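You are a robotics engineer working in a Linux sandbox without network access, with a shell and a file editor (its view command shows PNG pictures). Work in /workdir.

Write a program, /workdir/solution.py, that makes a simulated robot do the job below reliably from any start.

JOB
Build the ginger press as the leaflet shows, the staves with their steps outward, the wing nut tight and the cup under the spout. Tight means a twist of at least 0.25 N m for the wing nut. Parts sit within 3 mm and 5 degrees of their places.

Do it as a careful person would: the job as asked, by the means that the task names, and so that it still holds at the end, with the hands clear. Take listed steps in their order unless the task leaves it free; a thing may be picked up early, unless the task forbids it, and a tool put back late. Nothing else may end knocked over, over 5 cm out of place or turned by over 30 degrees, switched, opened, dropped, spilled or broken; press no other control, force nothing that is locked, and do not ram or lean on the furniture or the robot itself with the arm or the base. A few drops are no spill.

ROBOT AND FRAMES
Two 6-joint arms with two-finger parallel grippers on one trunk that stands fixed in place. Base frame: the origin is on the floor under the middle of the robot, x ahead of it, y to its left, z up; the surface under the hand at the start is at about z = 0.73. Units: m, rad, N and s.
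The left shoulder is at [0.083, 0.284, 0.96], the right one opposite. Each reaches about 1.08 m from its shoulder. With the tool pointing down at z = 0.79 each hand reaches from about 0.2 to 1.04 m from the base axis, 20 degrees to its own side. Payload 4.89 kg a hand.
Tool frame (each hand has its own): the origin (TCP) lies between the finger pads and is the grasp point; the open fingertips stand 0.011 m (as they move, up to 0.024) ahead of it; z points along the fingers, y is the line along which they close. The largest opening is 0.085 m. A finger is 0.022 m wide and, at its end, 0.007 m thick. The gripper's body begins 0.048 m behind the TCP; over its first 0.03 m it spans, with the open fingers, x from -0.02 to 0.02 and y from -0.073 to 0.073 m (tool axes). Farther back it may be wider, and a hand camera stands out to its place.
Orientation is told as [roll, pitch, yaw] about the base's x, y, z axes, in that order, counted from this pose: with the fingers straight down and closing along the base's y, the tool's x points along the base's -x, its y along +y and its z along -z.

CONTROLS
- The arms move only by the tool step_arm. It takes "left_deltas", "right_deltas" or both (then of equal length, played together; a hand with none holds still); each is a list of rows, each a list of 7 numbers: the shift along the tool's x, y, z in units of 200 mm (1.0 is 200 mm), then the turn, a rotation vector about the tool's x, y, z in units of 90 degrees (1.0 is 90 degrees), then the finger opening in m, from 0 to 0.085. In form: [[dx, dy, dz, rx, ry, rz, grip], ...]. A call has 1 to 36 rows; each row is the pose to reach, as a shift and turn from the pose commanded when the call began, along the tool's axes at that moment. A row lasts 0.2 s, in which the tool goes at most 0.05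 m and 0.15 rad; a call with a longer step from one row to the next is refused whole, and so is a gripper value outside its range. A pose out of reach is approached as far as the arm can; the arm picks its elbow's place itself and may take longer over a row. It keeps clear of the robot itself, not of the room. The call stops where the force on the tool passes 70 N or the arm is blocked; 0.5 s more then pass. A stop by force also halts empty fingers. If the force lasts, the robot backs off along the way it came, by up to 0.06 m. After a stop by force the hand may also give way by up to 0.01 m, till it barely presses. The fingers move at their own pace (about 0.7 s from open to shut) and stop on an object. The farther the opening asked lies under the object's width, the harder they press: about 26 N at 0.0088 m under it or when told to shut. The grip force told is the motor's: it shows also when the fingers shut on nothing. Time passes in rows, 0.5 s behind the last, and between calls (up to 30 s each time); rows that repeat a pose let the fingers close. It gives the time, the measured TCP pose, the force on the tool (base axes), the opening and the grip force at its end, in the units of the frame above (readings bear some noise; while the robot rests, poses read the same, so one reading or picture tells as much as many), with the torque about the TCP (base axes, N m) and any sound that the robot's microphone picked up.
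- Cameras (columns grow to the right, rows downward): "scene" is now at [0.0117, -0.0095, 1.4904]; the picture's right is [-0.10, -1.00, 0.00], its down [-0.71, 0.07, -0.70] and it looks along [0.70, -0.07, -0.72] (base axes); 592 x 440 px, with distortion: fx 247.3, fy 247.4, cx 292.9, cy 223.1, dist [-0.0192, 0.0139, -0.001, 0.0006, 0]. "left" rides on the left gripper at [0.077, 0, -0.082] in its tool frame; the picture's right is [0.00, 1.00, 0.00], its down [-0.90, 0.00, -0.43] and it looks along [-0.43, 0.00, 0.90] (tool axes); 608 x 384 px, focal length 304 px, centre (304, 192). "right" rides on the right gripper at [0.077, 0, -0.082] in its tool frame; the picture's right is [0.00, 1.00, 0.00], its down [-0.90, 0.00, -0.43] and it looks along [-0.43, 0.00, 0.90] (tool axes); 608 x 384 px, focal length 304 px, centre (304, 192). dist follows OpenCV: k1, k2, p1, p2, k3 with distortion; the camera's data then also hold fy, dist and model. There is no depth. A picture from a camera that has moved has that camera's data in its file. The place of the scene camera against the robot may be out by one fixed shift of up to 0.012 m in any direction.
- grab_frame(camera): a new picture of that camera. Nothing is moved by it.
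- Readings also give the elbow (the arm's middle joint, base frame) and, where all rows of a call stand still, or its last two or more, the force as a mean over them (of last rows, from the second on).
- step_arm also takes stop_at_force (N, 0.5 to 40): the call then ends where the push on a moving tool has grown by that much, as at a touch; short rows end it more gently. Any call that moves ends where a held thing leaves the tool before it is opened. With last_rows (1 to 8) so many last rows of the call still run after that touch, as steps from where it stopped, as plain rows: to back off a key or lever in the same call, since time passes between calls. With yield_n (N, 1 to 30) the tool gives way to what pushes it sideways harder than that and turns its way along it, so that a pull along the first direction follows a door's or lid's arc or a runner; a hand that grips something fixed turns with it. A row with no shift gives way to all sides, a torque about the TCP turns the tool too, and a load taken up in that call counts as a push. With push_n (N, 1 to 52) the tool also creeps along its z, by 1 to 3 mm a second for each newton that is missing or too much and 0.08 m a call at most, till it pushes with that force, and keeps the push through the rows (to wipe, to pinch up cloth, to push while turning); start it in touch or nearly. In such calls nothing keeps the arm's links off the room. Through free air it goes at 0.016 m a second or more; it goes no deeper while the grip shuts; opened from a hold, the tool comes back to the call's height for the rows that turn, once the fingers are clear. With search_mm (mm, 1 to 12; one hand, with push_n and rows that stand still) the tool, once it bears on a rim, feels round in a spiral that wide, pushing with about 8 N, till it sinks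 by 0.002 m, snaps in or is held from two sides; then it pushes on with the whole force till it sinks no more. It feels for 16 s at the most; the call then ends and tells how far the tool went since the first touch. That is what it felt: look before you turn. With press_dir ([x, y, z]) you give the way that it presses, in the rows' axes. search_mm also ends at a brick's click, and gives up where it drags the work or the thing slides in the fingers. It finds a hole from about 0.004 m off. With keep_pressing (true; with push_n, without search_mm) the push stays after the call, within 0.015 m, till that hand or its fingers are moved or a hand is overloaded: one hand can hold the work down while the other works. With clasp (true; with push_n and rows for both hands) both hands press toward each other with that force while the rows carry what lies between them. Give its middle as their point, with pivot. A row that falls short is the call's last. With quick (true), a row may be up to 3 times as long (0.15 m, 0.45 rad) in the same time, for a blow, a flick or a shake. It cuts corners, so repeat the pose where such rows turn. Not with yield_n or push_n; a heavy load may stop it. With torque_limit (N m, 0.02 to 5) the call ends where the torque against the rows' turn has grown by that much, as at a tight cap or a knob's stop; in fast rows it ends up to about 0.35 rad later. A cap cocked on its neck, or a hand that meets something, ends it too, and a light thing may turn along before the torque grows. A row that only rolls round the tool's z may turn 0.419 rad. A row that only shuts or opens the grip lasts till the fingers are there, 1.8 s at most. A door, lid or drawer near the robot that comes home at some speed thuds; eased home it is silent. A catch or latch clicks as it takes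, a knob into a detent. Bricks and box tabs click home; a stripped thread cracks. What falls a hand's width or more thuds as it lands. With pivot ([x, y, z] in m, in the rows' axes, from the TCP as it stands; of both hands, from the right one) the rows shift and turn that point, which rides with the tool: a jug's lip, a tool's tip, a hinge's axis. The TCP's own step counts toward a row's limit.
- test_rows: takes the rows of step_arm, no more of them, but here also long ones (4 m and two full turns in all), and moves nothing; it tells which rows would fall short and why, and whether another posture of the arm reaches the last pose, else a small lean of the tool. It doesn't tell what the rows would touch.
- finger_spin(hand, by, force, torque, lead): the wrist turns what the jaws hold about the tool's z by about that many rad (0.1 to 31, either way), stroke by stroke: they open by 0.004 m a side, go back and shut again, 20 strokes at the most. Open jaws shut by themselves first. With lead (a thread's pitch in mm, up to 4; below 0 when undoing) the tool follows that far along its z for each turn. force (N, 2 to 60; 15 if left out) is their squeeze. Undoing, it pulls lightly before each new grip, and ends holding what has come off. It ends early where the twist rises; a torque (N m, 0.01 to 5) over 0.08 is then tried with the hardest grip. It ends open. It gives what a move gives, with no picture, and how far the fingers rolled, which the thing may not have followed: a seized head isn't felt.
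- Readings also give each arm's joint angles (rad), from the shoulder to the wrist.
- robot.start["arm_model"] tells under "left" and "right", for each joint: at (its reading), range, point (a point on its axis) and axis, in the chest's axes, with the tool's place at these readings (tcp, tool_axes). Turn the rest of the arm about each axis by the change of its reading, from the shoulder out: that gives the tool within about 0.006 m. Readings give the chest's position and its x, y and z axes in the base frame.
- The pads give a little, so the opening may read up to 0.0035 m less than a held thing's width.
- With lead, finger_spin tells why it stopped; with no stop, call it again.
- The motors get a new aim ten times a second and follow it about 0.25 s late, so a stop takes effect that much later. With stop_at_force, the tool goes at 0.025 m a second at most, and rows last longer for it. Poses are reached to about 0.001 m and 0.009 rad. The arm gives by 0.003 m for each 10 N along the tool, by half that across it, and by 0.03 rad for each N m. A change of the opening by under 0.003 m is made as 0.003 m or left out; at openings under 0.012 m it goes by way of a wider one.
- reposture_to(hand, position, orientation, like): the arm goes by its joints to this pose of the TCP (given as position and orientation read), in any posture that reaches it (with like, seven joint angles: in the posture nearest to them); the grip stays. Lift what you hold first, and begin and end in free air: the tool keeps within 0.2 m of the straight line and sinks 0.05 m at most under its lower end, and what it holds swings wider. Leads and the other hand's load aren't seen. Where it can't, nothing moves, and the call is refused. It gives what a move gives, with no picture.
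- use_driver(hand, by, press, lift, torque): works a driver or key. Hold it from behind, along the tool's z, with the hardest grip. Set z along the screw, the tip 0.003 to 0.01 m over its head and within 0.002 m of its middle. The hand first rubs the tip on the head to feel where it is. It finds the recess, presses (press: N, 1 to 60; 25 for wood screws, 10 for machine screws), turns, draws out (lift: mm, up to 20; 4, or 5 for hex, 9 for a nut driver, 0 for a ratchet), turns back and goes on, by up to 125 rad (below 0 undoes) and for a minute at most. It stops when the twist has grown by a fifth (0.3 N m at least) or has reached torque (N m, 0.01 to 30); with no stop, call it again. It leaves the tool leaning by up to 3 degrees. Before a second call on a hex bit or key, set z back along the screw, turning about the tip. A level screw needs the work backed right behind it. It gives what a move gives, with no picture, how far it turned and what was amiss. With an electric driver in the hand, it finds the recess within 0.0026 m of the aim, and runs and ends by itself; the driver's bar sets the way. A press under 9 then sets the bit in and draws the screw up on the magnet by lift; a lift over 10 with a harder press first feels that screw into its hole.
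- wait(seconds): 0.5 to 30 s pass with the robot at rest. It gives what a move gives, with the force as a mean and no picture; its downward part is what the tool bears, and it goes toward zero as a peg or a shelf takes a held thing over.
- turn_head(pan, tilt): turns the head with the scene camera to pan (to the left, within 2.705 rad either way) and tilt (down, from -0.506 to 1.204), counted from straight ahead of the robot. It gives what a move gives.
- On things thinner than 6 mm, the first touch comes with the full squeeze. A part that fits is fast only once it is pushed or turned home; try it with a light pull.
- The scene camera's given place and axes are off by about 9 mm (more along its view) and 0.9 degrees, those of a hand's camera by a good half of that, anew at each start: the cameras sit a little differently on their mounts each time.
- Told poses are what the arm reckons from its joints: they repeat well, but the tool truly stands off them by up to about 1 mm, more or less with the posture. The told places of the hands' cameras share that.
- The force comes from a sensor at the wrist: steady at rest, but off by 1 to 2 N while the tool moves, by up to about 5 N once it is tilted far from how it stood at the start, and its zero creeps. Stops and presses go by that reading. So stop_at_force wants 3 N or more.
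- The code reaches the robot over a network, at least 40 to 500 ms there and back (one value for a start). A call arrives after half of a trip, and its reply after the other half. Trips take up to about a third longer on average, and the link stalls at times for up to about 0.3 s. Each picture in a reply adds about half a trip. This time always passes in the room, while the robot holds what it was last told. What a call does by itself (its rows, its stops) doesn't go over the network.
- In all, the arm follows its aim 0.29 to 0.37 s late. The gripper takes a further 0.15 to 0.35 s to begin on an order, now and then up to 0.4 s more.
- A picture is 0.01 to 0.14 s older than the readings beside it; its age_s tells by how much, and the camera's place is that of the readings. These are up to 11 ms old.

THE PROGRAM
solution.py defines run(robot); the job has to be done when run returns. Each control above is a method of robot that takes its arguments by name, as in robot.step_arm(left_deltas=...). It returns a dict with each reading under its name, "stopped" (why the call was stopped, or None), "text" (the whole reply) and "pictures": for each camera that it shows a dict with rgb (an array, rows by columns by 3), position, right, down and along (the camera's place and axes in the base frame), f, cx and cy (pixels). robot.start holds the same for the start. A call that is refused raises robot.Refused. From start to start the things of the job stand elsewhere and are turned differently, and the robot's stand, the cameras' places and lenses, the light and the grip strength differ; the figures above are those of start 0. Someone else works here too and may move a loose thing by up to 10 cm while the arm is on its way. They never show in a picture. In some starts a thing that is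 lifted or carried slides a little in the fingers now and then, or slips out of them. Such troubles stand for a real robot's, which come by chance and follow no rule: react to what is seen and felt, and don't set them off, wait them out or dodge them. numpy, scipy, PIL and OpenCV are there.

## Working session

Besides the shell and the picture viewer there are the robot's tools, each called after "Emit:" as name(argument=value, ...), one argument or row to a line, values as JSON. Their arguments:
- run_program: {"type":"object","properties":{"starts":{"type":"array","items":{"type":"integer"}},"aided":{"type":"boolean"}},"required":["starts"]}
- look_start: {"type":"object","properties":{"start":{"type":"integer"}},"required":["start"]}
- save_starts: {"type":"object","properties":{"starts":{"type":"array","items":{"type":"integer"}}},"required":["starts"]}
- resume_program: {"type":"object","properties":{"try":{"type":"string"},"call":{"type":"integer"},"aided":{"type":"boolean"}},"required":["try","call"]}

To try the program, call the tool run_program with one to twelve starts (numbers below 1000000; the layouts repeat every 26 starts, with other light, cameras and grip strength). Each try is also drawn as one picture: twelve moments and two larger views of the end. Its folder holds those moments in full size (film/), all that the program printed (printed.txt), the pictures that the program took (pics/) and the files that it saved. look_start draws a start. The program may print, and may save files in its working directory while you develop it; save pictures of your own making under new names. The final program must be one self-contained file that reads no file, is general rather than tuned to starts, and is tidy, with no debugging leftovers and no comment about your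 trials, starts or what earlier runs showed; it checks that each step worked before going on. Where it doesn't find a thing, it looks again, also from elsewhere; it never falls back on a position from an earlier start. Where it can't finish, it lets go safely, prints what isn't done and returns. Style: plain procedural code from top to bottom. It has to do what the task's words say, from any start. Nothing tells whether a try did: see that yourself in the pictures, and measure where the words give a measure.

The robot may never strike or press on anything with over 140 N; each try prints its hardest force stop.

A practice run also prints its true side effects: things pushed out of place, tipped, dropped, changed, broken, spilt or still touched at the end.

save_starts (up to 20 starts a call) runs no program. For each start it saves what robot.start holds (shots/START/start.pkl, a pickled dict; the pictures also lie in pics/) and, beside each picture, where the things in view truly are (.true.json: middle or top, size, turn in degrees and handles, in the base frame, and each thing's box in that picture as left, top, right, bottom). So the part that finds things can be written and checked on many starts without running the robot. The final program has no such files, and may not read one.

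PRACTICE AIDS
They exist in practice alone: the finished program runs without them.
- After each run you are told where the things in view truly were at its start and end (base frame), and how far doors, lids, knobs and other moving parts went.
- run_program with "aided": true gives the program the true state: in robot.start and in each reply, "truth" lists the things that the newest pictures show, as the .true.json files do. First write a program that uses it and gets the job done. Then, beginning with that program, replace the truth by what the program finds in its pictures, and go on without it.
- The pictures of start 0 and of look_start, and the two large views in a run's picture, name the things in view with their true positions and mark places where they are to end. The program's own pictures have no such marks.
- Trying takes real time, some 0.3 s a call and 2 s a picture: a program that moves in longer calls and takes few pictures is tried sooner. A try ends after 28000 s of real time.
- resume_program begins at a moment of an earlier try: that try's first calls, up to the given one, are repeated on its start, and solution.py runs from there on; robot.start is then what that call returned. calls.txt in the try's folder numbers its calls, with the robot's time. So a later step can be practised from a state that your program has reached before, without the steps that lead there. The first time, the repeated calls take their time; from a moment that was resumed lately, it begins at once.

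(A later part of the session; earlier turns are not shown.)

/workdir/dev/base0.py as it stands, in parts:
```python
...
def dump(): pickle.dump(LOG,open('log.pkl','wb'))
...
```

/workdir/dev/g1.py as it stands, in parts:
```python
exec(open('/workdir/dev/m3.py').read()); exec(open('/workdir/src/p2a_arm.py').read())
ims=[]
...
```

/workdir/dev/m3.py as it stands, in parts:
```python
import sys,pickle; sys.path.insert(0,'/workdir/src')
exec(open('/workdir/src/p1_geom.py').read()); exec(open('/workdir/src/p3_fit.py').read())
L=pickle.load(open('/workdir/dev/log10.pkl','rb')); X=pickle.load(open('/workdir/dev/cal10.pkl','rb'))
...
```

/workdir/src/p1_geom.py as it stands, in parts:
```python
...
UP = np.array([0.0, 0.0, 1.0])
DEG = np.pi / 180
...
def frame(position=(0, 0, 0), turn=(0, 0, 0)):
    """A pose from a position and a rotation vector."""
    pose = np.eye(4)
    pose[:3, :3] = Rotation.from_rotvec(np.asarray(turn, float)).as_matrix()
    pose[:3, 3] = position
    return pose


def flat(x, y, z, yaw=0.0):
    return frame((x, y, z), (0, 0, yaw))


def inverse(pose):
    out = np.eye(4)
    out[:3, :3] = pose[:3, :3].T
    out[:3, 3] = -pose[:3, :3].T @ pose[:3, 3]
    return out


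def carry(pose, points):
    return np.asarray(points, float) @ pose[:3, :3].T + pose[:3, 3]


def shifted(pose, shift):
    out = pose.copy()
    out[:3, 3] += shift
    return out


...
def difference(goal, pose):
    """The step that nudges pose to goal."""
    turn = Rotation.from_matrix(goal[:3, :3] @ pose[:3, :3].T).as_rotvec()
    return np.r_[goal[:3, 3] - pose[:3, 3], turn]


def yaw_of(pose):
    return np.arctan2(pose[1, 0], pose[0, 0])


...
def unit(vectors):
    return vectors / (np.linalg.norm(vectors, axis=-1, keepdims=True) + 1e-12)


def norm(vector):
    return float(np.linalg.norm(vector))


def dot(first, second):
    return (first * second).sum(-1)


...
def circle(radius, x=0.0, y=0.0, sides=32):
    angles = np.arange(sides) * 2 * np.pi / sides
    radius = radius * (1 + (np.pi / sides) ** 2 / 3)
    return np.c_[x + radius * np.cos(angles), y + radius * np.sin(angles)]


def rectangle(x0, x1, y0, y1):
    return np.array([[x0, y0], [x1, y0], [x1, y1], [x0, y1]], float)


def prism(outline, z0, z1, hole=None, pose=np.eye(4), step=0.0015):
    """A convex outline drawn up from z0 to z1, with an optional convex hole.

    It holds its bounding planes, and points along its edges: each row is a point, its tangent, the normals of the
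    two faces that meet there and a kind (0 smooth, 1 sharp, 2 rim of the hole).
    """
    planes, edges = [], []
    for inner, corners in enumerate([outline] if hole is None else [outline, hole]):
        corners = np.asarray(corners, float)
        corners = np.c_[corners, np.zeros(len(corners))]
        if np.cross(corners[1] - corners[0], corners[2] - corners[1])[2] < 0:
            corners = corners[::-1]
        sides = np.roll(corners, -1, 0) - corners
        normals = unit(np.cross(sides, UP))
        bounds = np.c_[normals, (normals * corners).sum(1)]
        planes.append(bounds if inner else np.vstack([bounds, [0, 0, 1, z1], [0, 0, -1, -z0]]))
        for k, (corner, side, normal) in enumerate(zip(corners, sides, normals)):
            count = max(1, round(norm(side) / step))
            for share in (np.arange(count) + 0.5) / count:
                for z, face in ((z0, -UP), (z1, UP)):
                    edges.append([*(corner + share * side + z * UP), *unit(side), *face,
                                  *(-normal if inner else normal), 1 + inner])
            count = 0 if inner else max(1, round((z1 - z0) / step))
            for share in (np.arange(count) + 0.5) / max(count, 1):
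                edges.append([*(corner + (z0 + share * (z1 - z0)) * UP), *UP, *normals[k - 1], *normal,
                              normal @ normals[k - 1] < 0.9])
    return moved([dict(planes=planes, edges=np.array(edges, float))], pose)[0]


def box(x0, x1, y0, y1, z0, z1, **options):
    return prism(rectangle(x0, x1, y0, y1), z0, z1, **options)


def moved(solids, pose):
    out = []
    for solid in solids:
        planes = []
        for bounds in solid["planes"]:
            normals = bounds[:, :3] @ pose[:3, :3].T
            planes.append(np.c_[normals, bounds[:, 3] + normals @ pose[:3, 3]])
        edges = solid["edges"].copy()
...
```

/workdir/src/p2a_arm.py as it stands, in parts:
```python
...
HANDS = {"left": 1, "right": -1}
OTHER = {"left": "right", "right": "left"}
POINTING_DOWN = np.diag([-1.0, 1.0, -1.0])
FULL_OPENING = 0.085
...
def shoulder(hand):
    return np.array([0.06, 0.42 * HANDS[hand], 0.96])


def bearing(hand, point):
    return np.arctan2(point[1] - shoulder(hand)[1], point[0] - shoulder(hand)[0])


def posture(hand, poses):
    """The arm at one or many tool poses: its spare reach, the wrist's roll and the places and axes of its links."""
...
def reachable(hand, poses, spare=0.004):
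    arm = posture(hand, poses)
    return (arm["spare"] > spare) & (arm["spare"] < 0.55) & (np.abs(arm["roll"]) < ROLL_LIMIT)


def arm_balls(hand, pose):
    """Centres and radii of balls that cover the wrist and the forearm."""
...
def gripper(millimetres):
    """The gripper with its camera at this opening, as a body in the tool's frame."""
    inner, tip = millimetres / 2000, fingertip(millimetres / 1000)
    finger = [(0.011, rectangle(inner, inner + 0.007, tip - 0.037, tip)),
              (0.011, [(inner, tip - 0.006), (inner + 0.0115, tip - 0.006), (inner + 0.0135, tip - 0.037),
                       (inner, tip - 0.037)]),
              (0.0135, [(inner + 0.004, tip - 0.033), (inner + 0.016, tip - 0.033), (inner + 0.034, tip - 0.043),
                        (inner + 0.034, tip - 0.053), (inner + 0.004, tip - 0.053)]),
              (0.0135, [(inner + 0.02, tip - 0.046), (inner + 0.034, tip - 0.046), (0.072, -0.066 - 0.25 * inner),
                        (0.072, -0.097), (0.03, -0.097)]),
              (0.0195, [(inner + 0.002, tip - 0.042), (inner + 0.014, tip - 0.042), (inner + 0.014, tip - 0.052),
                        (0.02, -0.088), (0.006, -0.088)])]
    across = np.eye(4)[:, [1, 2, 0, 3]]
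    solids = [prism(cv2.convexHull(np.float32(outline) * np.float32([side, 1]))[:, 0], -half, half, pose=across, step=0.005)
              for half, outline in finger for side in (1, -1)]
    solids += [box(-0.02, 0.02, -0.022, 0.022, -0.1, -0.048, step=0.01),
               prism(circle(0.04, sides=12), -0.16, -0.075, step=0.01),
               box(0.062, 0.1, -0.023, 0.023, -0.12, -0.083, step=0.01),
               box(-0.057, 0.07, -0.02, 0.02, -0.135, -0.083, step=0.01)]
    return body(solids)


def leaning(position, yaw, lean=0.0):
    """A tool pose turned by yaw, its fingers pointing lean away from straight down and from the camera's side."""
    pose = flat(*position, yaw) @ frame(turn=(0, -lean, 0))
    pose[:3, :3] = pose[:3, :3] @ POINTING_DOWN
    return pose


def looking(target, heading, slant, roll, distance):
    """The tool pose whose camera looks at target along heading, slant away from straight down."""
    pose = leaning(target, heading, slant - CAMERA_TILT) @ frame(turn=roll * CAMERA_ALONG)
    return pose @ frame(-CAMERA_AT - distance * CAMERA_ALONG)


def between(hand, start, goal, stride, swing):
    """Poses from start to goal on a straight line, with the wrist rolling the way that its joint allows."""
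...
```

View /workdir/view/a.png

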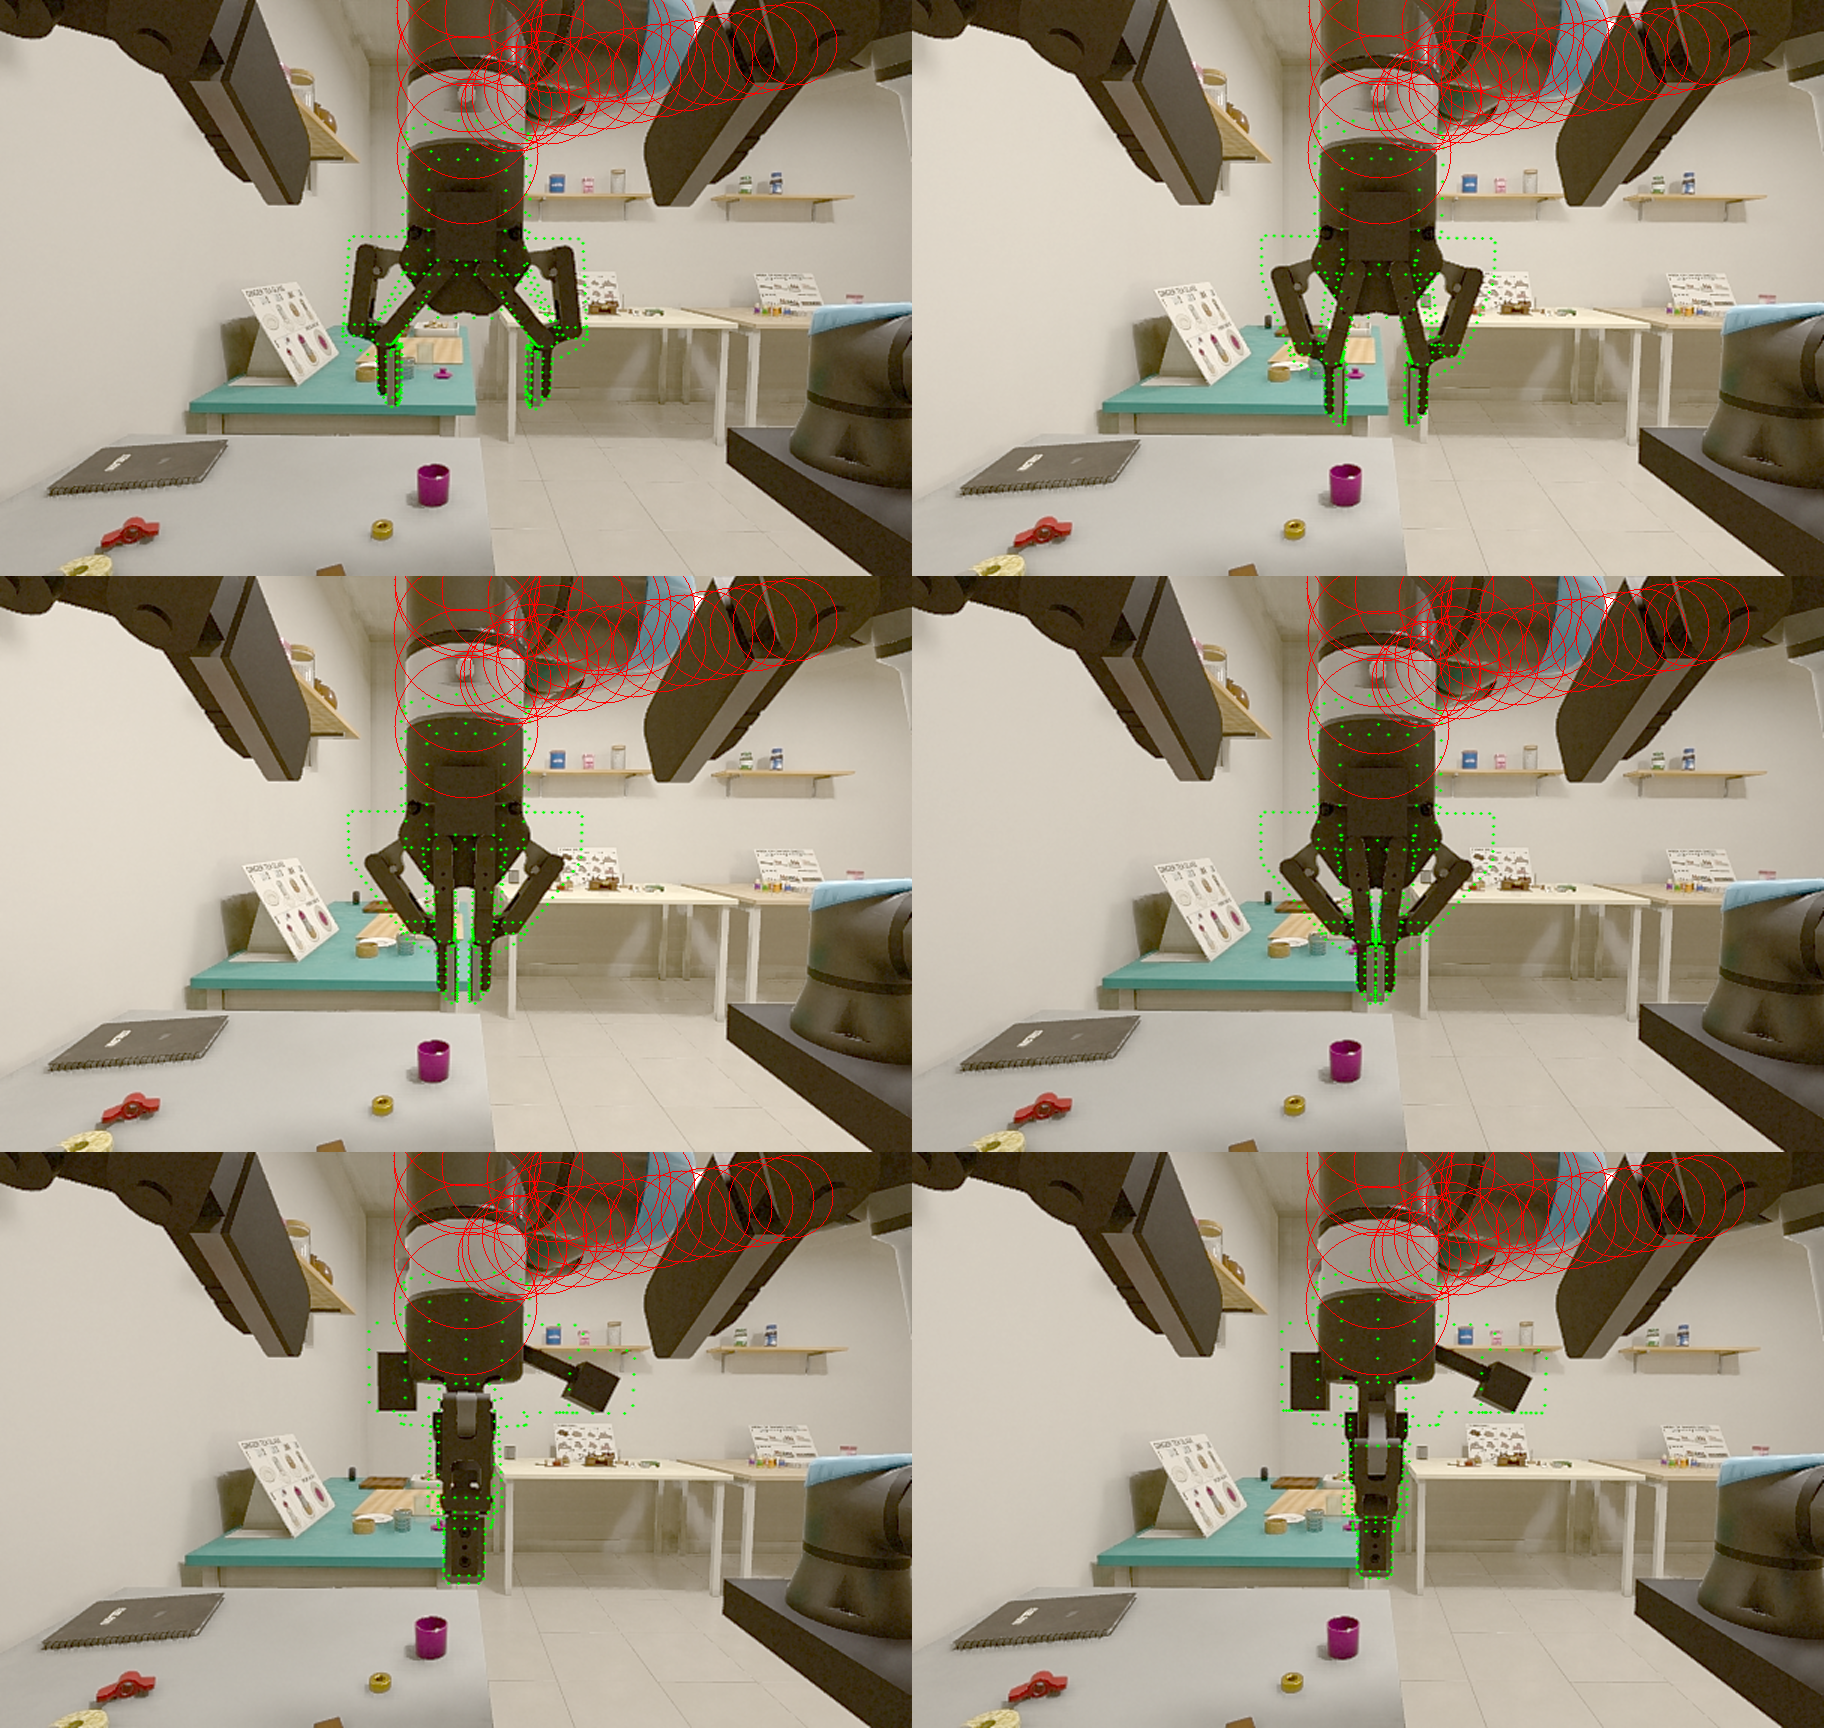

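```bash
cd /workdir && python - <<'E'
s=open('src/p1_geom.py').read()
a=s.index('def prism(')
s=s[:a]+'''def prism(outline, z0, z1, hole=None, pose=np.eye(4), step=0.0015):
    """A convex outline drawn up from z0 to z1, with an optional convex hole.

    It holds its bounding planes, and points along its edges: each row is a point, its tangent, the normals of the
    two faces that meet there and a kind (0 smooth, 1 sharp, 2 rim of the hole).
    """
    planes, edges = [], []
    for inner, corners in enumerate([outline] if hole is None else [outline, hole]):
        corners = np.c_[np.asarray(corners, float), np.zeros(len(corners))]
        if np.cross(corners[1] - corners[0], corners[2] - corners[1])[2] < 0:
            corners = corners[::-1]
        sides = np.roll(corners, -1, 0) - corners
        normals = unit(np.cross(sides, UP))
        bounds = np.c_[normals, dot(normals, corners)]
        bounds = bounds if inner else np.vstack([bounds, [0, 0, 1, z1], [0, 0, -1, -z0]])
        turned = bounds[:, :3] @ pose[:3, :3].T
        planes.append(np.c_[turned, bounds[:, 3] + turned @ pose[:3, 3]])
        for k, (corner, side, normal) in enumerate(zip(corners, sides, normals)):
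            count = max(1, round(norm(side) / step))
            for share in (np.arange(count) + 0.5) / count:
                for z, face in ((z0, -UP), (z1, UP)):
                    edges.append([*(corner + share * side + z * UP), *side / norm(side), *face,
                                  *(-normal if inner else normal), 1 + inner])
            count = 0 if inner else max(1, round((z1 - z0) / step))
            for share in (np.arange(count) + 0.5) / max(count, 1):
                edges.append([*(corner + (z0 + share * (z1 - z0)) * UP), *UP, *normals[k - 1], *normal,
                              normal @ normals[k - 1] < 0.9])
    edges = np.array(edges, float)
    edges[:, :12] = (edges[:, :12].reshape(-1, 3) @ pose[:3, :3].T).reshape(-1, 12)
    edges[:, :3] += pose[:3, 3]
    return dict(planes=planes, edges=edges)


def box(x0, x1, y0, y1, z0, z1, **options):
    return prism(rectangle(x0, x1, y0, y1), z0, z1, **options)


def gap(solids, points):
    """A lower bound of each point's distance to the solids; below zero inside."""
    nearest = np.full(len(points), np.inf)
    for solid in solids:
        depth = [(points @ bounds[:, :3].T - bounds[:, 3]).max(1) for bounds in solid["planes"]]
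        nearest = np.minimum(nearest, depth[0] if len(depth) == 1 else np.maximum(depth[0], -depth[1]))
    return nearest


def body(*solids):
    """Joins solids into a model: its outer edges, a thinned-out cloud of points and the box and ball round it."""
    edges = np.vstack([solid["edges"] for solid in solids])
    points = edges[np.unique(np.round(edges[:, :3] / 0.002), axis=0, return_index=True)[1], :3]
    beside = 0.0001 * (edges[:, 6:9] - edges[:, 9:12])
    outer = np.minimum(gap(solids, edges[:, :3] + beside), gap(solids, edges[:, :3] - beside)) > 0
    low, high = edges[:, :3].min(0), edges[:, :3].max(0)
    return dict(solids=solids, edges=edges[outer], points=points, low=low, high=high,
                middle=(low + high) / 2, radius=np.linalg.norm(points - (low + high) / 2, axis=1).max())


def thing(model, pose):
    return dict(model=model, pose=pose)


def middle_of(item):
    return carry(item["pose"], item["model"]["middle"])


def first_hit(things, eye, rays, grow=0.0):
    """For each ray from eye, the multiple of it at which it enters one of the things; infinite where it enters none."""
    nearest = np.full(len(rays), np.inf)
    directions = unit(rays)
    for item in things:
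        offset, radius = middle_of(item) - eye, item["model"]["radius"] + 2 * abs(grow) + 0.001
        rows = np.flatnonzero(offset @ offset - np.maximum(directions @ offset, 0) ** 2 < radius ** 2)
        own_eye, own_rays = carry(inverse(item["pose"]), eye), rays[rows] @ item["pose"][:3, :3]
        for solid in item["model"]["solids"] if len(rows) else ():
            spans = []
            for bounds, sign in zip(solid["planes"], (1, -1)):
                slope = own_rays @ bounds[:, :3].T
                slope[np.abs(slope) < 1e-12] = 1e-12
                reach = (bounds[:, 3] + sign * grow - bounds[:, :3] @ own_eye) / slope
                spans.append((np.where(slope < 0, reach, -np.inf).max(1), np.where(slope > 0, reach, np.inf).min(1)))
            enter, leave = spans[0]
            if len(spans) > 1:
                enter = np.where((spans[1][0] <= enter) & (enter <= spans[1][1]), spans[1][1], enter)
            nearest[rows] = np.minimum(nearest[rows], np.where((enter < leave) & (enter > 0), enter, np.inf))
    return nearest


def distance(item, things, limit):
    """A lower bound of the distance between a thing and the nearest of other things, or limit if that is less."""
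    middle = middle_of(item)
    for other in things:
        if norm(middle_of(other) - middle) > item["model"]["radius"] + other["model"]["radius"] + limit:
            continue
        for cloud, target in ((item, other), (other, item)):
            points = carry(inverse(target["pose"]) @ cloud["pose"], cloud["model"]["points"])
            margin = max(limit, 0)
            points = points[np.all((points > target["model"]["low"] - margin) & (points < target["model"]["high"] + margin), 1)]
            if len(points):
                limit = min(limit, gap(target["model"]["solids"], points).min())
    return limit
'''
open('src/p1_geom.py','w').write(s)
s=open('src/p2a_arm.py').read()
a=s.index('    finger = ['); b=s.index('def leaning(')
s=s[:a]+'''    finger = [(0.011, rectangle(inner, inner + 0.007, tip - 0.037, tip)),
              (0.011, [(inner + 0.002, tip - 0.006), (inner + 0.0115, tip - 0.006), (inner + 0.028, tip - 0.042),
                       (inner + 0.002, tip - 0.042)]),
              (0.0135, [(inner + 0.004, tip - 0.035), (inner + 0.024, tip - 0.035), (inner + 0.033, tip - 0.043),
                        (inner + 0.033, tip - 0.053), (inner + 0.004, tip - 0.053)]),
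              (0.0135, [(inner + 0.02, tip - 0.046), (inner + 0.033, tip - 0.046),
                        (0.064 + 0.2 * inner, -0.058 - 0.5 * inner), (0.064 + 0.2 * inner, -0.092), (0.03, -0.092)]),
              (0.0195, [(inner + 0.001, tip - 0.037), (inner + 0.014, tip - 0.037), (inner + 0.014, tip - 0.05),
                        (0.02, -0.088), (0.006, -0.088)])]
    across = np.eye(4)[:, [1, 2, 0, 3]]
    fingers = [prism(np.multiply(outline, (side, 1)), -half, half, pose=across, step=0.003)
               for half, outline in finger for side in (1, -1)]
    return body(*fingers, box(-0.02, 0.02, -0.022, 0.022, -0.1, -0.048, step=0.01),
                prism(circle(0.04, sides=12), -0.16, -0.08, step=0.01),
                box(0.062, 0.1, -0.023, 0.023, -0.12, -0.084, step=0.01),
                box(-0.057, 0.07, -0.02, 0.02, -0.135, -0.084, step=0.01))


def hand_at(pose, opening):
    return thing(gripper(round(opening * 1000)), pose)


'''+s[b:]
open('src/p2a_arm.py','w').write(s)
E
cat > src/p2b_parts.py <<'E'


# ---------------------------------------------------------------- the press and its parts

# The press's frame lies at the middle of the slotted disc's top, with the spout along its -y.
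TABLE_BELOW_DISC = 0.080
SLOT_CIRCLE, SLOT_DEPTH, DISC_RADIUS = 0.038, 0.014, 0.0506
SPINDLE_TOP = 0.1095
CUP_REST = np.array([0.0, -0.0995, -0.074])
SPINDLE = body(prism(circle(0.0057, sides=16), 0, SPINDLE_TOP))
PRESS = body(box(-0.07, 0.07, -0.135, 0.075, -0.08, -0.074, step=0.006),
             prism(circle(0.034, sides=12), -0.074, -0.02, step=0.006),
             prism(circle(0.066), -0.02, -0.003, step=0.006), prism(circle(DISC_RADIUS), -0.003, 0, step=0.006),
             box(-0.012, 0.012, -0.087, -0.06, -0.018, -0.006, step=0.003),
             prism(circle(0.029, 0, CUP_REST[1], 16), -0.074, -0.0705, circle(0.0255, 0, CUP_REST[1], 16), step=0.006))
RACK = body(box(-0.052, 0.052, -0.108, 0.108, 0, 0.0195, step=0.003))
RACK_HOLES = [flat(x, 0.042 * row, 0.005) for x in (-0.0275, 0.0275) for row in range(-2, 3)]
TABLE = body(box(-1, 1, -1.2, 1.2, -0.05, 0, step=3))


def hoop(outer, inner, ear):
    return body(prism(circle(outer, sides=48), 0, 0.014, circle(inner, sides=48), step=0.003),
                box(outer - 0.002, ear, -0.0045, 0.0045, 0, 0.014), box(-ear, 0.002 - outer, -0.0045, 0.0045, 0, 0.014))


def ring(outer, inner, z0, z1):
    return prism(circle(outer), z0, z1, circle(inner, sides=16), step=0.002)


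def wing(side):
    outline = np.array([(0.010, 0.003), (0.0287, 0.012), (0.0285, 0.029), (0.019, 0.030), (0.010, 0.019)])
    return prism(outline * (side, 1), -0.0035, 0.0035, pose=frame(turn=(np.pi / 2, 0, 0)))


MODELS = {
    "puck": body(ring(0.028, 0.0073, 0, 0.02)),
    "stave": body(box(-0.0055, 0.0055, -0.00825, 0.00825, 0, 0.058), box(-0.0055, 0.0011, -0.00825, 0.00825, 0.058, 0.078)),
    "wide hoop": hoop(0.0503, 0.0457, 0.067),
    "narrow hoop": hoop(0.0456, 0.0409, 0.062),
    "plate": body(ring(0.0304, 0.0064, 0, 0.011), ring(0.017, 0.0064, 0.011, 0.0275)),
    "block": body(box(-0.025, 0.025, -0.014, 0.014, 0, 0.016, hole=circle(0.0065, sides=16))),
    "washer": body(ring(0.014, 0.0066, 0, 0.011)),
    "wing nut": body(ring(0.012, 0.006, 0, 0.02), wing(1), wing(-1)),
    "cup": body(ring(0.024, 0.0215, 0.003, 0.044), prism(circle(0.024), 0, 0.003)),
}
E
cat > src/p4_move.py <<'E'


# ---------------------------------------------------------------- moving

class Setback(Exception):
    """A step went wrong in a way that a fresh look and another try may put right."""


def note(job, reply):
    """Takes the readings of a reply over."""
    job["reply"] = reply
    for hand in HANDS:
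        pose = frame(reply[hand + "_position"] + job["offset"][hand])
        pose[:3, :3] = Rotation.from_euler("xyz", reply[hand + "_orientation"]).as_matrix() @ POINTING_DOWN
        job["tool"][hand] = pose
        job["width"][hand] = reply[hand + "_grip_width"]
        lag = difference(pose, job["aim"].get(hand, pose))
        if hand not in job["aim"] or norm(lag[:3]) > 0.0025 or norm(lag[3:]) > 0.02:
            job["aim"][hand] = pose
    return reply


def play(job, hand, poses, **options):
    """Sends the poses as rows, in as few calls as it may. Returns why the arm stopped early, if it did."""
    poses = list(poses)
    while poses:
        start, rows = inverse(job["aim"][hand]), []
        for pose in poses[:36]:
            step = difference(start @ pose, np.eye(4))
            if rows and norm(step[3:]) > 2.7:
                break
            rows.append([*(step[:3] / 0.2), *(step[3:] / (np.pi / 2)), job["grip"][hand]])
        job["aim"][hand] = poses[len(rows) - 1]
        poses = poses[len(rows):]
        reply = note(job, job["robot"].step_arm(**{hand + "_deltas": rows}, **options))
        if reply["stopped"]:
            job["aim"][hand] = job["tool"][hand]
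            return reply["stopped"]
    return None


def move(job, hand, goal, stride=0.02, swing=0.08, **options):
    """A straight move, at most stride metres and swing radians a row."""
    return play(job, hand, between(hand, job["aim"][hand], goal, stride, swing), **options)


def set_grip(job, hand, opening):
    job["grip"][hand] = float(np.clip(opening, 0, FULL_OPENING))
    play(job, hand, [job["aim"][hand]] * 2)
    for _ in range(3):
        before = job["width"][hand]
        note(job, job["robot"].wait(seconds=0.5))
        if abs(job["width"][hand] - before) < 0.0004:
            break
    return job["width"][hand]


def force_on(job, hand):
    return np.array(note(job, job["robot"].wait(seconds=0.5))[hand + "_mean force"])


def room(job, *without):
    """All known things that stand or lie somewhere, but for the given ones."""
    things = list(job["fixtures"].values()) + [part for part in job["parts"] if part["state"] in ("loose", "fitted")]
    return [item for item in things if not any(item is other for other in without)]


def arm_is_clear(hand, pose, things, margin=0.006):
    centres, radii = arm_balls(hand, pose)
    for item in things:
        near = np.linalg.norm(centres - middle_of(item), axis=1) < radii + margin + item["model"]["radius"]
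        if near.any():
            local = carry(inverse(item["pose"]), centres[near])
            if (gap(item["model"]["solids"], local) < radii[near] + margin).any():
                return False
    return True


def arms_are_apart(hand, pose, opening, other_pose, other_opening):
    own, other = hand_at(pose, opening), hand_at(other_pose, other_opening)
    (centres, radii), (other_centres, other_radii) = arm_balls(hand, pose), arm_balls(OTHER[hand], other_pose)
    if (np.linalg.norm(centres[:, None] - other_centres, axis=2) < radii[:, None] + other_radii + 0.04).any():
        return False
    return (distance(own, [other], 0.03) >= 0.03 and arm_is_clear(hand, pose, [other], 0.03)
            and arm_is_clear(OTHER[hand], other_pose, [own], 0.03))


def headroom(job, hand, pose, things, limit):
    """How far the hand and its load stay from the things at this pose, up to limit."""
    opening = max(job["grip"][hand], job["width"][hand])
    limit = distance(hand_at(pose, opening), things, limit)
    load = job["load"][hand]
    return limit if load is None else distance(thing(load["model"], pose @ load["in hand"]), things, limit)


def find_route(job, hand, goal):
    """The rows of a free way to goal: straight if it may be, else over one or two raised waypoints."""
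    start, other, things = job["aim"][hand], OTHER[hand], room(job)
    ends = [(pose[:3, 3], headroom(job, hand, pose, things, 0.025)) for pose in (start, goal)]

    def free(pose):
        need = min([0.025] + [spare - 0.001 + 0.25 * norm(pose[:3, 3] - at) for at, spare in ends])
        return (headroom(job, hand, pose, things, need) >= need and arm_is_clear(hand, pose, things, 0.0)
                and arms_are_apart(hand, pose, job["width"][hand], job["tool"][other], job["width"][other]))

    def raised(pose, z):
        pose = shifted(pose, UP * max(0, z - pose[2, 3]))
        for _ in range(20):
            if posture(hand, pose)["spare"] > 0.012:
                break
            pose = shifted(pose, -0.01 * posture(hand, pose)["ahead"])
        return pose

    top = max(start[2, 3], goal[2, 3])
    choices = [[]]
    for z in (top, top + 0.04, top + 0.09, top + 0.15, top + 0.22):
        choices += [[raised(start, z)], [raised(goal, z)], [raised(start, z), raised(goal, z)]]
    for z in (top + 0.05, top + 0.15):
        for yaw in (0, 90 * DEG, -90 * DEG):
            near = leaning(shoulder(hand) + (0.6, -0.15 * HANDS[hand], z - 0.96), yaw)
            choices += [[near], [raised(start, z), near, raised(goal, z)]]
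    for waypoints in choices:
        stops = [start] + waypoints + [goal]
        rows = [pose for first, last in zip(stops, stops[1:]) if norm(difference(first, last)) > 1e-6
                for pose in between(hand, first, last, 0.015, 0.065)]
        if not rows or (reachable(hand, np.array(rows), 0.001).all() and all(map(free, rows[::5] + rows))):
            return [pose for first, last in zip(stops, stops[1:]) for pose in between(hand, first, last, 0.035, 0.13)]
    return None


def parked(hand):
    return leaning((0.56, 0.5 * HANDS[hand], 1.02), 0.0)


def go(job, hand, goal, may_clear=True):
    """Takes the hand to goal through free air, after getting the other hand out of the way if need be."""
    rows = find_route(job, hand, goal)
    if rows is None and may_clear:
        go(job, OTHER[hand], parked(OTHER[hand]), may_clear=False)
        rows = find_route(job, hand, goal)
    if rows is None:
        raise Setback("no free way for the %s hand" % hand)
    stopped = play(job, hand, rows)
    if stopped:
        raise Setback(stopped)
E
cat > src/p3_fit.py <<'E'


# ---------------------------------------------------------------- fitting models to pictures

def camera_of(picture):
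    camera = frame(picture["position"])
    camera[:3, :3] = Rotation.from_matrix(np.c_[picture["right"], picture["down"], picture["along"]]).as_matrix()
    return camera


def project(view, points):
    local = carry(inverse(view["camera"]), points)
    return local[:, :2] / np.maximum(local[:, 2:], 1e-3) * view["f"] + view["centre"]


def rays_through(view, pixels):
    pixels = np.atleast_2d(pixels)
    return np.c_[(pixels - view["centre"]) / view["f"], np.ones(len(pixels))] @ view["camera"][:3, :3].T


def on_level(view, pixels, z):
    """Where the pixels' rays meet the height z."""
    eye, rays = view["camera"][:3, 3], rays_through(view, pixels)
    return eye + rays * ((z - eye[2]) / np.minimum(rays[:, 2], -1e-3))[:, None]


def sample(image, pixels):
    grid = np.asarray(pixels, np.float32).reshape(len(pixels), -1, 2)
    values = cv2.remap(image, grid[..., 0], grid[..., 1], cv2.INTER_LINEAR, borderMode=cv2.BORDER_REPLICATE)
    return values.reshape(np.shape(pixels)[:-1] + image.shape[2:])


def in_sight(view, points, blockers):
    """Which of the points lie in the picture with nothing in front of them."""
    eye, pixels = view["camera"][:3, 3], project(view, points)
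    height, width = view["rgb"].shape[:2]
    inside = np.all((pixels > 5) & (pixels < [width - 6, height - 6]), axis=1)
    inside &= (points - eye) @ view["camera"][:3, 2] > 0.03
    return inside & (first_hit(view["hands"], eye, points - eye, 0.001) > 0.98) & (
        first_hit(blockers, eye, points - eye, 0.0005) > 0.985)


def picture_normals(view, points, tangents):
    along = unit(project(view, points + 1e-4 * tangents) - project(view, points))
    return np.c_[-along[:, 1], along[:, 0]]


def find_edges(image, pixels, normals, reach, falling=False):
    """The offset along each normal of the best edge within reach pixels, and its strength."""
    offsets = np.arange(-reach - 1.5, reach + 1.51, 0.5)
    lines = pixels[:, None] + offsets[None, :, None] * normals[:, None]
    across = np.c_[-normals[:, 1], normals[:, 0]][:, None]
    profile = sum(sample(image, lines + k * across) for k in (-1, 0, 1)).reshape(len(pixels), len(offsets), -1) / 3
    change, offsets = profile[:, 2:] - profile[:, :-2], offsets[1:-1]
    slope = np.maximum(-change[..., 0], 0) if falling else np.sqrt((change ** 2).mean(2))
    best = 1 + np.argmax(slope[:, 1:-1] * np.exp(-0.5 * (offsets[1:-1] / reach) ** 2), axis=1)
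    before, peak, after = (slope[np.arange(len(pixels)), best + k] for k in (-1, 0, 1))
    true_peak = (peak >= before) & (peak >= after)
    fine = 0.25 * (before - after) / np.minimum(before - 2 * peak + after, -1e-6)
    return offsets[best] + fine * true_peak, peak * true_peak


def solve(misfit, weights, spread, start, scale):
    """Robust least squares: the parameters that make misfit small, with a prior of the given spread round zero."""
    x = np.array(start, float)
    errors = misfit(x)
    slopes = np.array([(misfit(x + 1e-6 * axis) - errors) / 1e-6 for axis in np.eye(len(x))]).T
    prior = np.diag((2 * scale / np.asarray(spread, float)) ** 2)
    for _ in range(6):
        errors = misfit(x)
        weighted = slopes.T * (weights / (1 + (errors / scale) ** 2))
        x = x - np.linalg.solve(weighted @ slopes + prior, weighted @ errors + prior @ x)
    return x
E
cat > src/p5_press.py <<'E'


# ---------------------------------------------------------------- finding the press, calibrating the cameras

def take_view(job, hand):
    picture = job["robot"].grab_frame(camera=hand)["pictures"][hand]
    rgb = picture["rgb"].astype(np.float32)
    told = shifted(camera_of(picture), job["offset"][hand])
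    return dict(hand=hand, told=told, camera=told @ job["mount"][hand], f=picture["f"], rgb=rgb,
                centre=np.array([picture["cx"], picture["cy"]]) - 0.5,
                tone=2 * np.sqrt(rgb / max(np.percentile(rgb, 70), 1)),
                hands=[hand_at(job["tool"][side], job["width"][side]) for side in HANDS])


def scene_from_above(picture, z, xs, ys):
    """The scene picture as a map of the level z, with the table's grey made white."""
    lens = np.array([[picture["f"], 0, picture["cx"] - 0.5], [0, picture.get("fy", picture["f"]), picture["cy"] - 0.5],
                     [0, 0, 1]])
    grid = np.stack(np.meshgrid(xs, ys, [z], indexing="ij"), -1).reshape(-1, 3)
    pixels = cv2.projectPoints(carry(inverse(camera_of(picture)), grid), np.zeros(3), np.zeros(3), lens,
                               np.array(picture.get("dist", np.zeros(5)), float))[0]
    top = sample(picture["rgb"].astype(np.float32), pixels.reshape(len(xs), len(ys), 2))
    return top / np.median(top.reshape(-1, 3), 0)


def spot_press(picture, table_z):
    """The press's rough pose from the scene picture, by the red tray round the grey disc; None if it doesn't show."""
    xs, ys = np.arange(0.5, 1.15, 0.002), np.arange(-0.5, 0.5, 0.002)

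    def redness(z):
        top = scene_from_above(picture, z, xs, ys)
        return np.clip((top[..., 0] - top[..., 1:].max(2)) / (top.max(2) + 0.1) * 2 - 0.3, 0, 1)

    radius = np.hypot(*np.mgrid[-35:36, -35:36]) * 0.002
    tray, disc = (radius > 0.053) & (radius < 0.065), radius < 0.048
    score = cv2.filter2D(redness(table_z + TABLE_BELOW_DISC), -1, tray / tray.sum() - disc / disc.sum())
    row, column = np.unravel_index(score.argmax(), score.shape)
    if score.max() < 0.3:
        return None
    base, tail = redness(table_z + 0.006), np.mgrid[-0.066:0.067:0.006, -0.131:-0.07:0.006, 0:1].reshape(3, -1).T
    poses = [flat(xs[row], ys[column], table_z + TABLE_BELOW_DISC, yaw) for yaw in np.arange(-180, 180, 3) * DEG]
    return max(poses, key=lambda pose: sample(base, ((carry(pose, tail)[:, :2] - (xs[0], ys[0])) / 0.002)[:, ::-1]).mean())


def slot_pose(number):
    return flat(0, 0, 0, 36 * DEG * number) @ flat(SLOT_CIRCLE, 0, 0)


def disc_edges():
    """Points on the rims of the disc and its slots, each with a tangent that has the bright disc on its left."""
    rows = []
    for number in range(10):
        slot = slot_pose(number)
        for share in (-0.55, -0.18, 0.18, 0.55):
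            for side in (1, -1):
                rows.append([*carry(slot, (side * 0.0058, share * 0.00855, 0)), *(-side * slot[:3, 1])])
                rows.append([*carry(slot, (share * 0.0058, side * 0.00855, 0)), *(side * slot[:3, 0])])
    for angle in np.arange(80) * 4.5 * DEG:
        rows.append([DISC_RADIUS * np.cos(angle), DISC_RADIUS * np.sin(angle), 0, -np.sin(angle), np.cos(angle), 0])
    return np.array(rows)


DISC_EDGES = disc_edges()


def locate_disc(view, press):
    """The picture's best match for the slotted disc near where press puts it, as the pixels of DISC_EDGES."""
    bright, best = cv2.GaussianBlur(view["tone"][..., 1], (0, 0), 1.2), (-np.inf, None)
    for yaw in np.arange(-12, 13, 4) * DEG:
        pose = press @ flat(0, 0, 0, yaw)
        points = carry(pose, DISC_EDGES[:, :3])
        pixels, normals = project(view, points), picture_normals(view, points, DISC_EDGES[:, 3:] @ pose[:3, :3].T)
        middle = np.round(pixels.mean(0))
        for scale in (0.9, 0.95, 1.0, 1.05, 1.1):
            kernel, spots = np.zeros((241, 241), np.float32), (pixels - middle) * scale
            for side in (1, -1):
                cells = np.clip(np.round(spots + 120 - side * 1.7 * normals).astype(int), 0, 240)
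                np.add.at(kernel, (cells[:, 1], cells[:, 0]), side)
            _, score, _, spot = cv2.minMaxLoc(cv2.filter2D(bright, -1, kernel))
            best = max(best, (score, spots + spot), key=lambda entry: entry[0])
    return best[1]


def match_disc(view, press, reach, blockers):
    """Pairs the disc's edge points with edges in the picture: the points, their targets, normals and weights."""
    points = carry(press, DISC_EDGES[:, :3])
    pixels, normals = project(view, points), picture_normals(view, points, DISC_EDGES[:, 3:] @ press[:3, :3].T)
    offsets, strength = find_edges(view["tone"] @ np.float32([0.3, 0.6, 0.1]), pixels, normals, reach, falling=True)
    weights = np.clip(strength / 0.08 - 0.25, 0, 1) * in_sight(view, points, blockers)
    return DISC_EDGES[:, :3], pixels + offsets[:, None] * normals, normals, weights


def fit_mount(views, press):
    """Fits the press's pose and one camera's mounting to its pictures of the disc. Also gives the share that fits."""
    def unpack(x):
        mount = frame(x[4:7], x[7:])
        return press @ flat(*x[:4]), mount, [dict(view, camera=view["told"] @ mount) for view in views]

    def rough_misfit(x):
        pose, _, turned = unpack(x)
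        return np.concatenate([(project(view, carry(pose, DISC_EDGES[:, :3])) - view["disc"]).ravel() for view in turned])

    def misfit(x):
        pose, _, turned = unpack(x)
        return np.concatenate([dot(project(view, carry(pose, points)) - targets, normals)
                               for view, (points, targets, normals, _) in zip(turned, matches)])

    spread, x = [0.03, 0.03, 0.01, 0.2] + [0.004] * 3 + [0.01] * 3, np.zeros(10)
    for scale in (10, 3, 1.5):
        x = solve(rough_misfit, 0.02, spread, x, scale)
    for reach in (4, 3, 2, 2):
        pose, _, turned = unpack(x)
        matches = [match_disc(view, pose, reach, [thing(SPINDLE, pose)]) for view in turned]
        weights = np.concatenate([match[3] for match in matches])
        x = solve(misfit, weights, spread, x, reach / 5)
    return *unpack(x)[:2], float(np.mean(weights * (np.abs(misfit(x)) < 0.8)))


def set_press(job, pose):
    job["press"], job["table z"] = pose, pose[2, 3] - TABLE_BELOW_DISC
    job["fixtures"].update(press=thing(PRESS, pose), spindle=thing(SPINDLE, pose),
                           table=thing(TABLE, flat(pose[0, 3], pose[1, 3], job["table z"])))


def find_press(job):
    """Spots the press with the scene camera; if it doesn't show, parks the hands and turns the head."""
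    robot = job["robot"]
    press = spot_press(robot.start["pictures"]["scene"], job["table z"])
    for pan in (0.0, 0.3, -0.3):
        if press is None:
            for hand in HANDS:
                go(job, hand, parked(hand))
            note(job, robot.turn_head(pan=pan, tilt=0.75))
            press = spot_press(robot.grab_frame(camera="scene")["pictures"]["scene"], job["table z"])
    if press is None:
        raise Setback("the press's base wasn't found")
    set_press(job, press)


def calibrate(job, hand, first):
    """Looks at the disc from several sides, to learn where the press stands and how this hand's camera is mounted.

    The first hand sets the press's pose; the second one's readings are shifted to agree with it.
    """
    views, press = [], job["press"]
    for turn, slant, roll, reach in ((0, 30, 0, 0.27), (0, 30, 90, 0.24), (45, 40, 20, 0.22), (-45, 40, -20, 0.22),
                                     (0, 25, -100, 0.25), (0, 45, 0, 0.21), (20, 20, 45, 0.24), (-20, 20, -45, 0.24)):
        heading = bearing(hand, press[:3, 3]) + turn * DEG * HANDS[hand]
        poses = [looking(press[:3, 3], heading, (slant + more) * DEG, roll * DEG * HANDS[hand], reach) for more in (0, 8, 16)]
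        poses = [pose for pose in poses if reachable(hand, pose, 0.015) and headroom(job, hand, pose, room(job), 0.03) >= 0.03]
        if not poses:
            continue
        go(job, hand, poses[0])
        view = take_view(job, hand)
        views.append(dict(view, disc=locate_disc(view, press)))
        press, job["mount"][hand], share = fit_mount(views, job["press"])
        if len(views) >= 5 and share > 0.6:
            if first:
                set_press(job, press)
            else:
                job["offset"][hand] = job["press"][:3, 3] - press[:3, 3]
                job["aim"][hand] = shifted(job["aim"][hand], job["offset"][hand])
                note(job, job["reply"])
            return
    raise Setback("the %s camera didn't make the slotted disc out" % hand)
E
cat > dev/dbg.py <<'E'


import pickle as _pk, time as _tm, traceback as _tb
_N=[0]
def say(*a):
    with open('out.txt','a') as f: print(*[np.round(x,4).tolist() if isinstance(x,(np.ndarray,float)) else x for x in a],file=f)
_take_view=take_view
def take_view(job,hand):
    v=_take_view(job,hand); v['n']=_N[0]; _N[0]+=1
    with open('views.pkl','ab') as f:
        _pk.dump(dict(n=v['n'],hand=hand,told=v['told'],camera=v['camera'],f=v['f'],centre=v['centre'],rgb=cv2.imencode('.png',v['rgb'].astype(np.uint8))[1],
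                      tool=dict(job['tool']),width=dict(job['width']),press=job.get('press'),clock=job['reply']['clock'],tag=job.get('tag')),f)
    return v
E
cat > dev/e_survey.py <<'E'

def run(robot):
    job=dict(robot=robot,tool={},width={},aim={},grip={h:FULL_OPENING for h in HANDS},offset={h:np.zeros(3) for h in HANDS},
             mount={h:np.eye(4) for h in HANDS},load={h:None for h in HANDS},parts=[],fixtures={})
    job['table z']=0.73
    note(job,robot.start)
    try:
        find_press(job); say('press',job['press'][:3,3],yaw_of(job['press'])/DEG)
        px,py=job['press'][:2,3]
        job['fixtures']['unknown']=thing(body(box(-.4,.4,-.8,.8,0,.09,step=1),box(.18,.4,-.8,.8,0,.3,step=1)),flat(px,0,.73))
        for hand in HANDS:
            job['tag']='cal'
            calibrate(job,hand,hand=='left')
            say(hand,job['press'][:3,3],yaw_of(job['press'])/DEG,difference(job['mount'][hand],np.eye(4))*1000,job['offset'][hand]*1000,job['reply']['clock'])
            job['tag']='survey'; s=HANDS[hand]
            for tgt,head,slant,roll,d in (((px+.08,py+.1*s,.73),-70*s,22,70*s,.42),((px+.1,.33*s,.73),0,22,0,.40),((px-.13,.3*s,.73),0,8,0,.40)):
                T=looking(np.array(tgt),head*DEG,slant*DEG,0,d) if roll==0 else looking(np.array(tgt),-35*s*DEG,25*DEG,0,d)
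                if not reachable(hand,T): say('unreach',hand,tgt,posture(hand,T)['spare']); continue
                go(job,hand,T); take_view(job,hand)
            go(job,hand,parked(hand))
    except Exception: say(_tb.format_exc())
E
cat > dev/build.sh <<'E'
#!/bin/bash
# build.sh [extra dev files...]
cd /workdir; cat src/p*.py "$@" > solution.py; python -m py_compile solution.py && rm -rf __pycache__; wc -l solution.py
E
chmod +x dev/build.sh; dev/build.sh dev/dbg.py dev/e_survey.py
cat > dev/t1.py <<'E'
import time,pickle,glob; t=time.time()
exec(''.join(open(f).read() for f in sorted(glob.glob('/workdir/src/p*.py')))); print('import',time.time()-t)
for s in range(26):
    d=pickle.load(open(f'/workdir/shots/{s}/start.pkl','rb')); P=spot_press(d['pictures']['scene'],.73)
    print(s,None if P is None else (P[:2,3].round(3).tolist(),round(yaw_of(P)/DEG)),end='; ')
L=pickle.load(open('/workdir/dev/log10.pkl','rb'))
P=spot_press(pickle.load(open(f'/workdir/shots/10/start.pkl','rb'))['pictures']['scene'],.73)
for rng in (range(0,9),range(25,34)):
    vs=[]
    for i in list(rng)[::2]:
        p=L[i]['pic']; rgb=p['rgb'].astype(np.float32); v=dict(told=camera_of(p),camera=camera_of(p),f=p['f'],rgb=rgb,centre=np.array([p['cx'],p['cy']])-.5,tone=2*np.sqrt(rgb/np.percentile(rgb,70)),hands=[])
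        t=time.time(); v['disc']=locate_disc(v,P); vs.append(v); pr,m,sh=fit_mount(vs,P); print(i,pr[:3,3].round(4),round(yaw_of(pr)/DEG,2),(difference(m,np.eye(4))*1000).round(1),round(sh,2),round(time.time()-t,2))
E
python dev/t1.py
```

```text
776 solution.py
import 0.6875379085540771
0 ([0.85, 0.052], 0); 1 ([0.874, -0.062], 3); 2 ([0.814, -0.054], 3); 3 ([0.844, -0.008], 3); 4 ([0.812, -0.07], 3); 5 ([0.842, -0.062], 3); 6 ([0.864, -0.066], 3); 7 ([0.794, 0.086], 3); 8 ([0.832, 0.084], 3); 9 ([0.83, 0.0], 3); 10 ([0.804, -0.004], 3); 11 ([0.846, 0.036], 0); 12 ([0.828, -0.008], 0); 13 ([0.846, -0.034], 3); 14 ([0.868, -0.07], 0); 15 ([0.81, -0.11], 3); 16 ([0.864, 0.044], 0); 17 ([0.822, -0.014], 3); 18 ([0.844, 0.092], 0); 19 ([0.812, -0.006], 3); 20 ([0.888, -0.018], 0); 21 ([0.818, -0.06], 0); 22 ([0.838, -0.046], 3); 23 ([0.802, 0.046], 0); 24 ([0.866, -0.042], 3); 25 ([0.898, -0.04], 3); 0 [ 0.8262 -0.0099  0.8117] -0.42 [ 0.1 -0.5  0.1 -7.8  2.4  0.9] 0.89 0.37
2 [ 0.83   -0.0045  0.8121] -0.29 [  4.4   2.6   1.6 -10.    6.3  -0.6] 0.84 0.35
4 [ 0.8298 -0.0044  0.8112] -0.07 [ 3.1  2.1  2.5 -9.8 10.7 -3.1] 0.86 0.37
6 [ 0.8298 -0.0044  0.809 ] 0.0 [  4.1   0.7   4.4 -11.5   6.9  -5. ] 0.87 0.43
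8 [ 0.8298 -0.0045  0.809 ] -0.07 [  4.5   0.7   4.3 -11.6   5.4  -4.2] 0.87 0.38
25 [ 0.8248 -0.0065  0.8137] 0.38 [ 0.  -0.6  0.4 -1.1  4.   1.7] 0.86 0.35
27 [ 0.8291 -0.0039  0.8142] 0.5 [ 2.   2.9  2.1 -3.6  6.5  1.5] 0.83 0.36
29 [ 0.8292 -0.0039  0.8143] 0.5 [ 1.4  3.   2.1 -3.6  8.6  1.4] 0.85 0.38
31 [ 0.8292 -0.0039  0.8098] 0.38 [ 1.5  1.2  6.1 -3.3  8.   3.6] 0.86 0.37
33 [ 0.8291 -0.0041  0.8098] 0.22 [ 2.4  0.9  6.2 -3.9  4.7  5. ] 0.86 0.38
```

```bash
cd /workdir && sed -i 's/for turn, slant, roll, reach in ((0, 30, 0, 0.27), (0, 30, 90, 0.24), (45, 40, 20, 0.22), (-45, 40, -20, 0.22),/for turn, slant, roll, reach in ((0, 25, 0, 0.27), (0, 25, 90, 0.22), (55, 45, 20, 0.21), (-45, 50, -20, 0.22),/; s/(0, 25, -100, 0.25), (0, 45, 0, 0.21), (20, 20, 45, 0.24), (-20, 20, -45, 0.24)):/(0, 10, -100, 0.24), (0, 45, 0, 0.21), (20, 20, 45, 0.24), (-20, 20, -45, 0.24)):/' src/p5_press.py && dev/build.sh dev/dbg.py dev/e_survey.py
```

```text
776 solution.py
```

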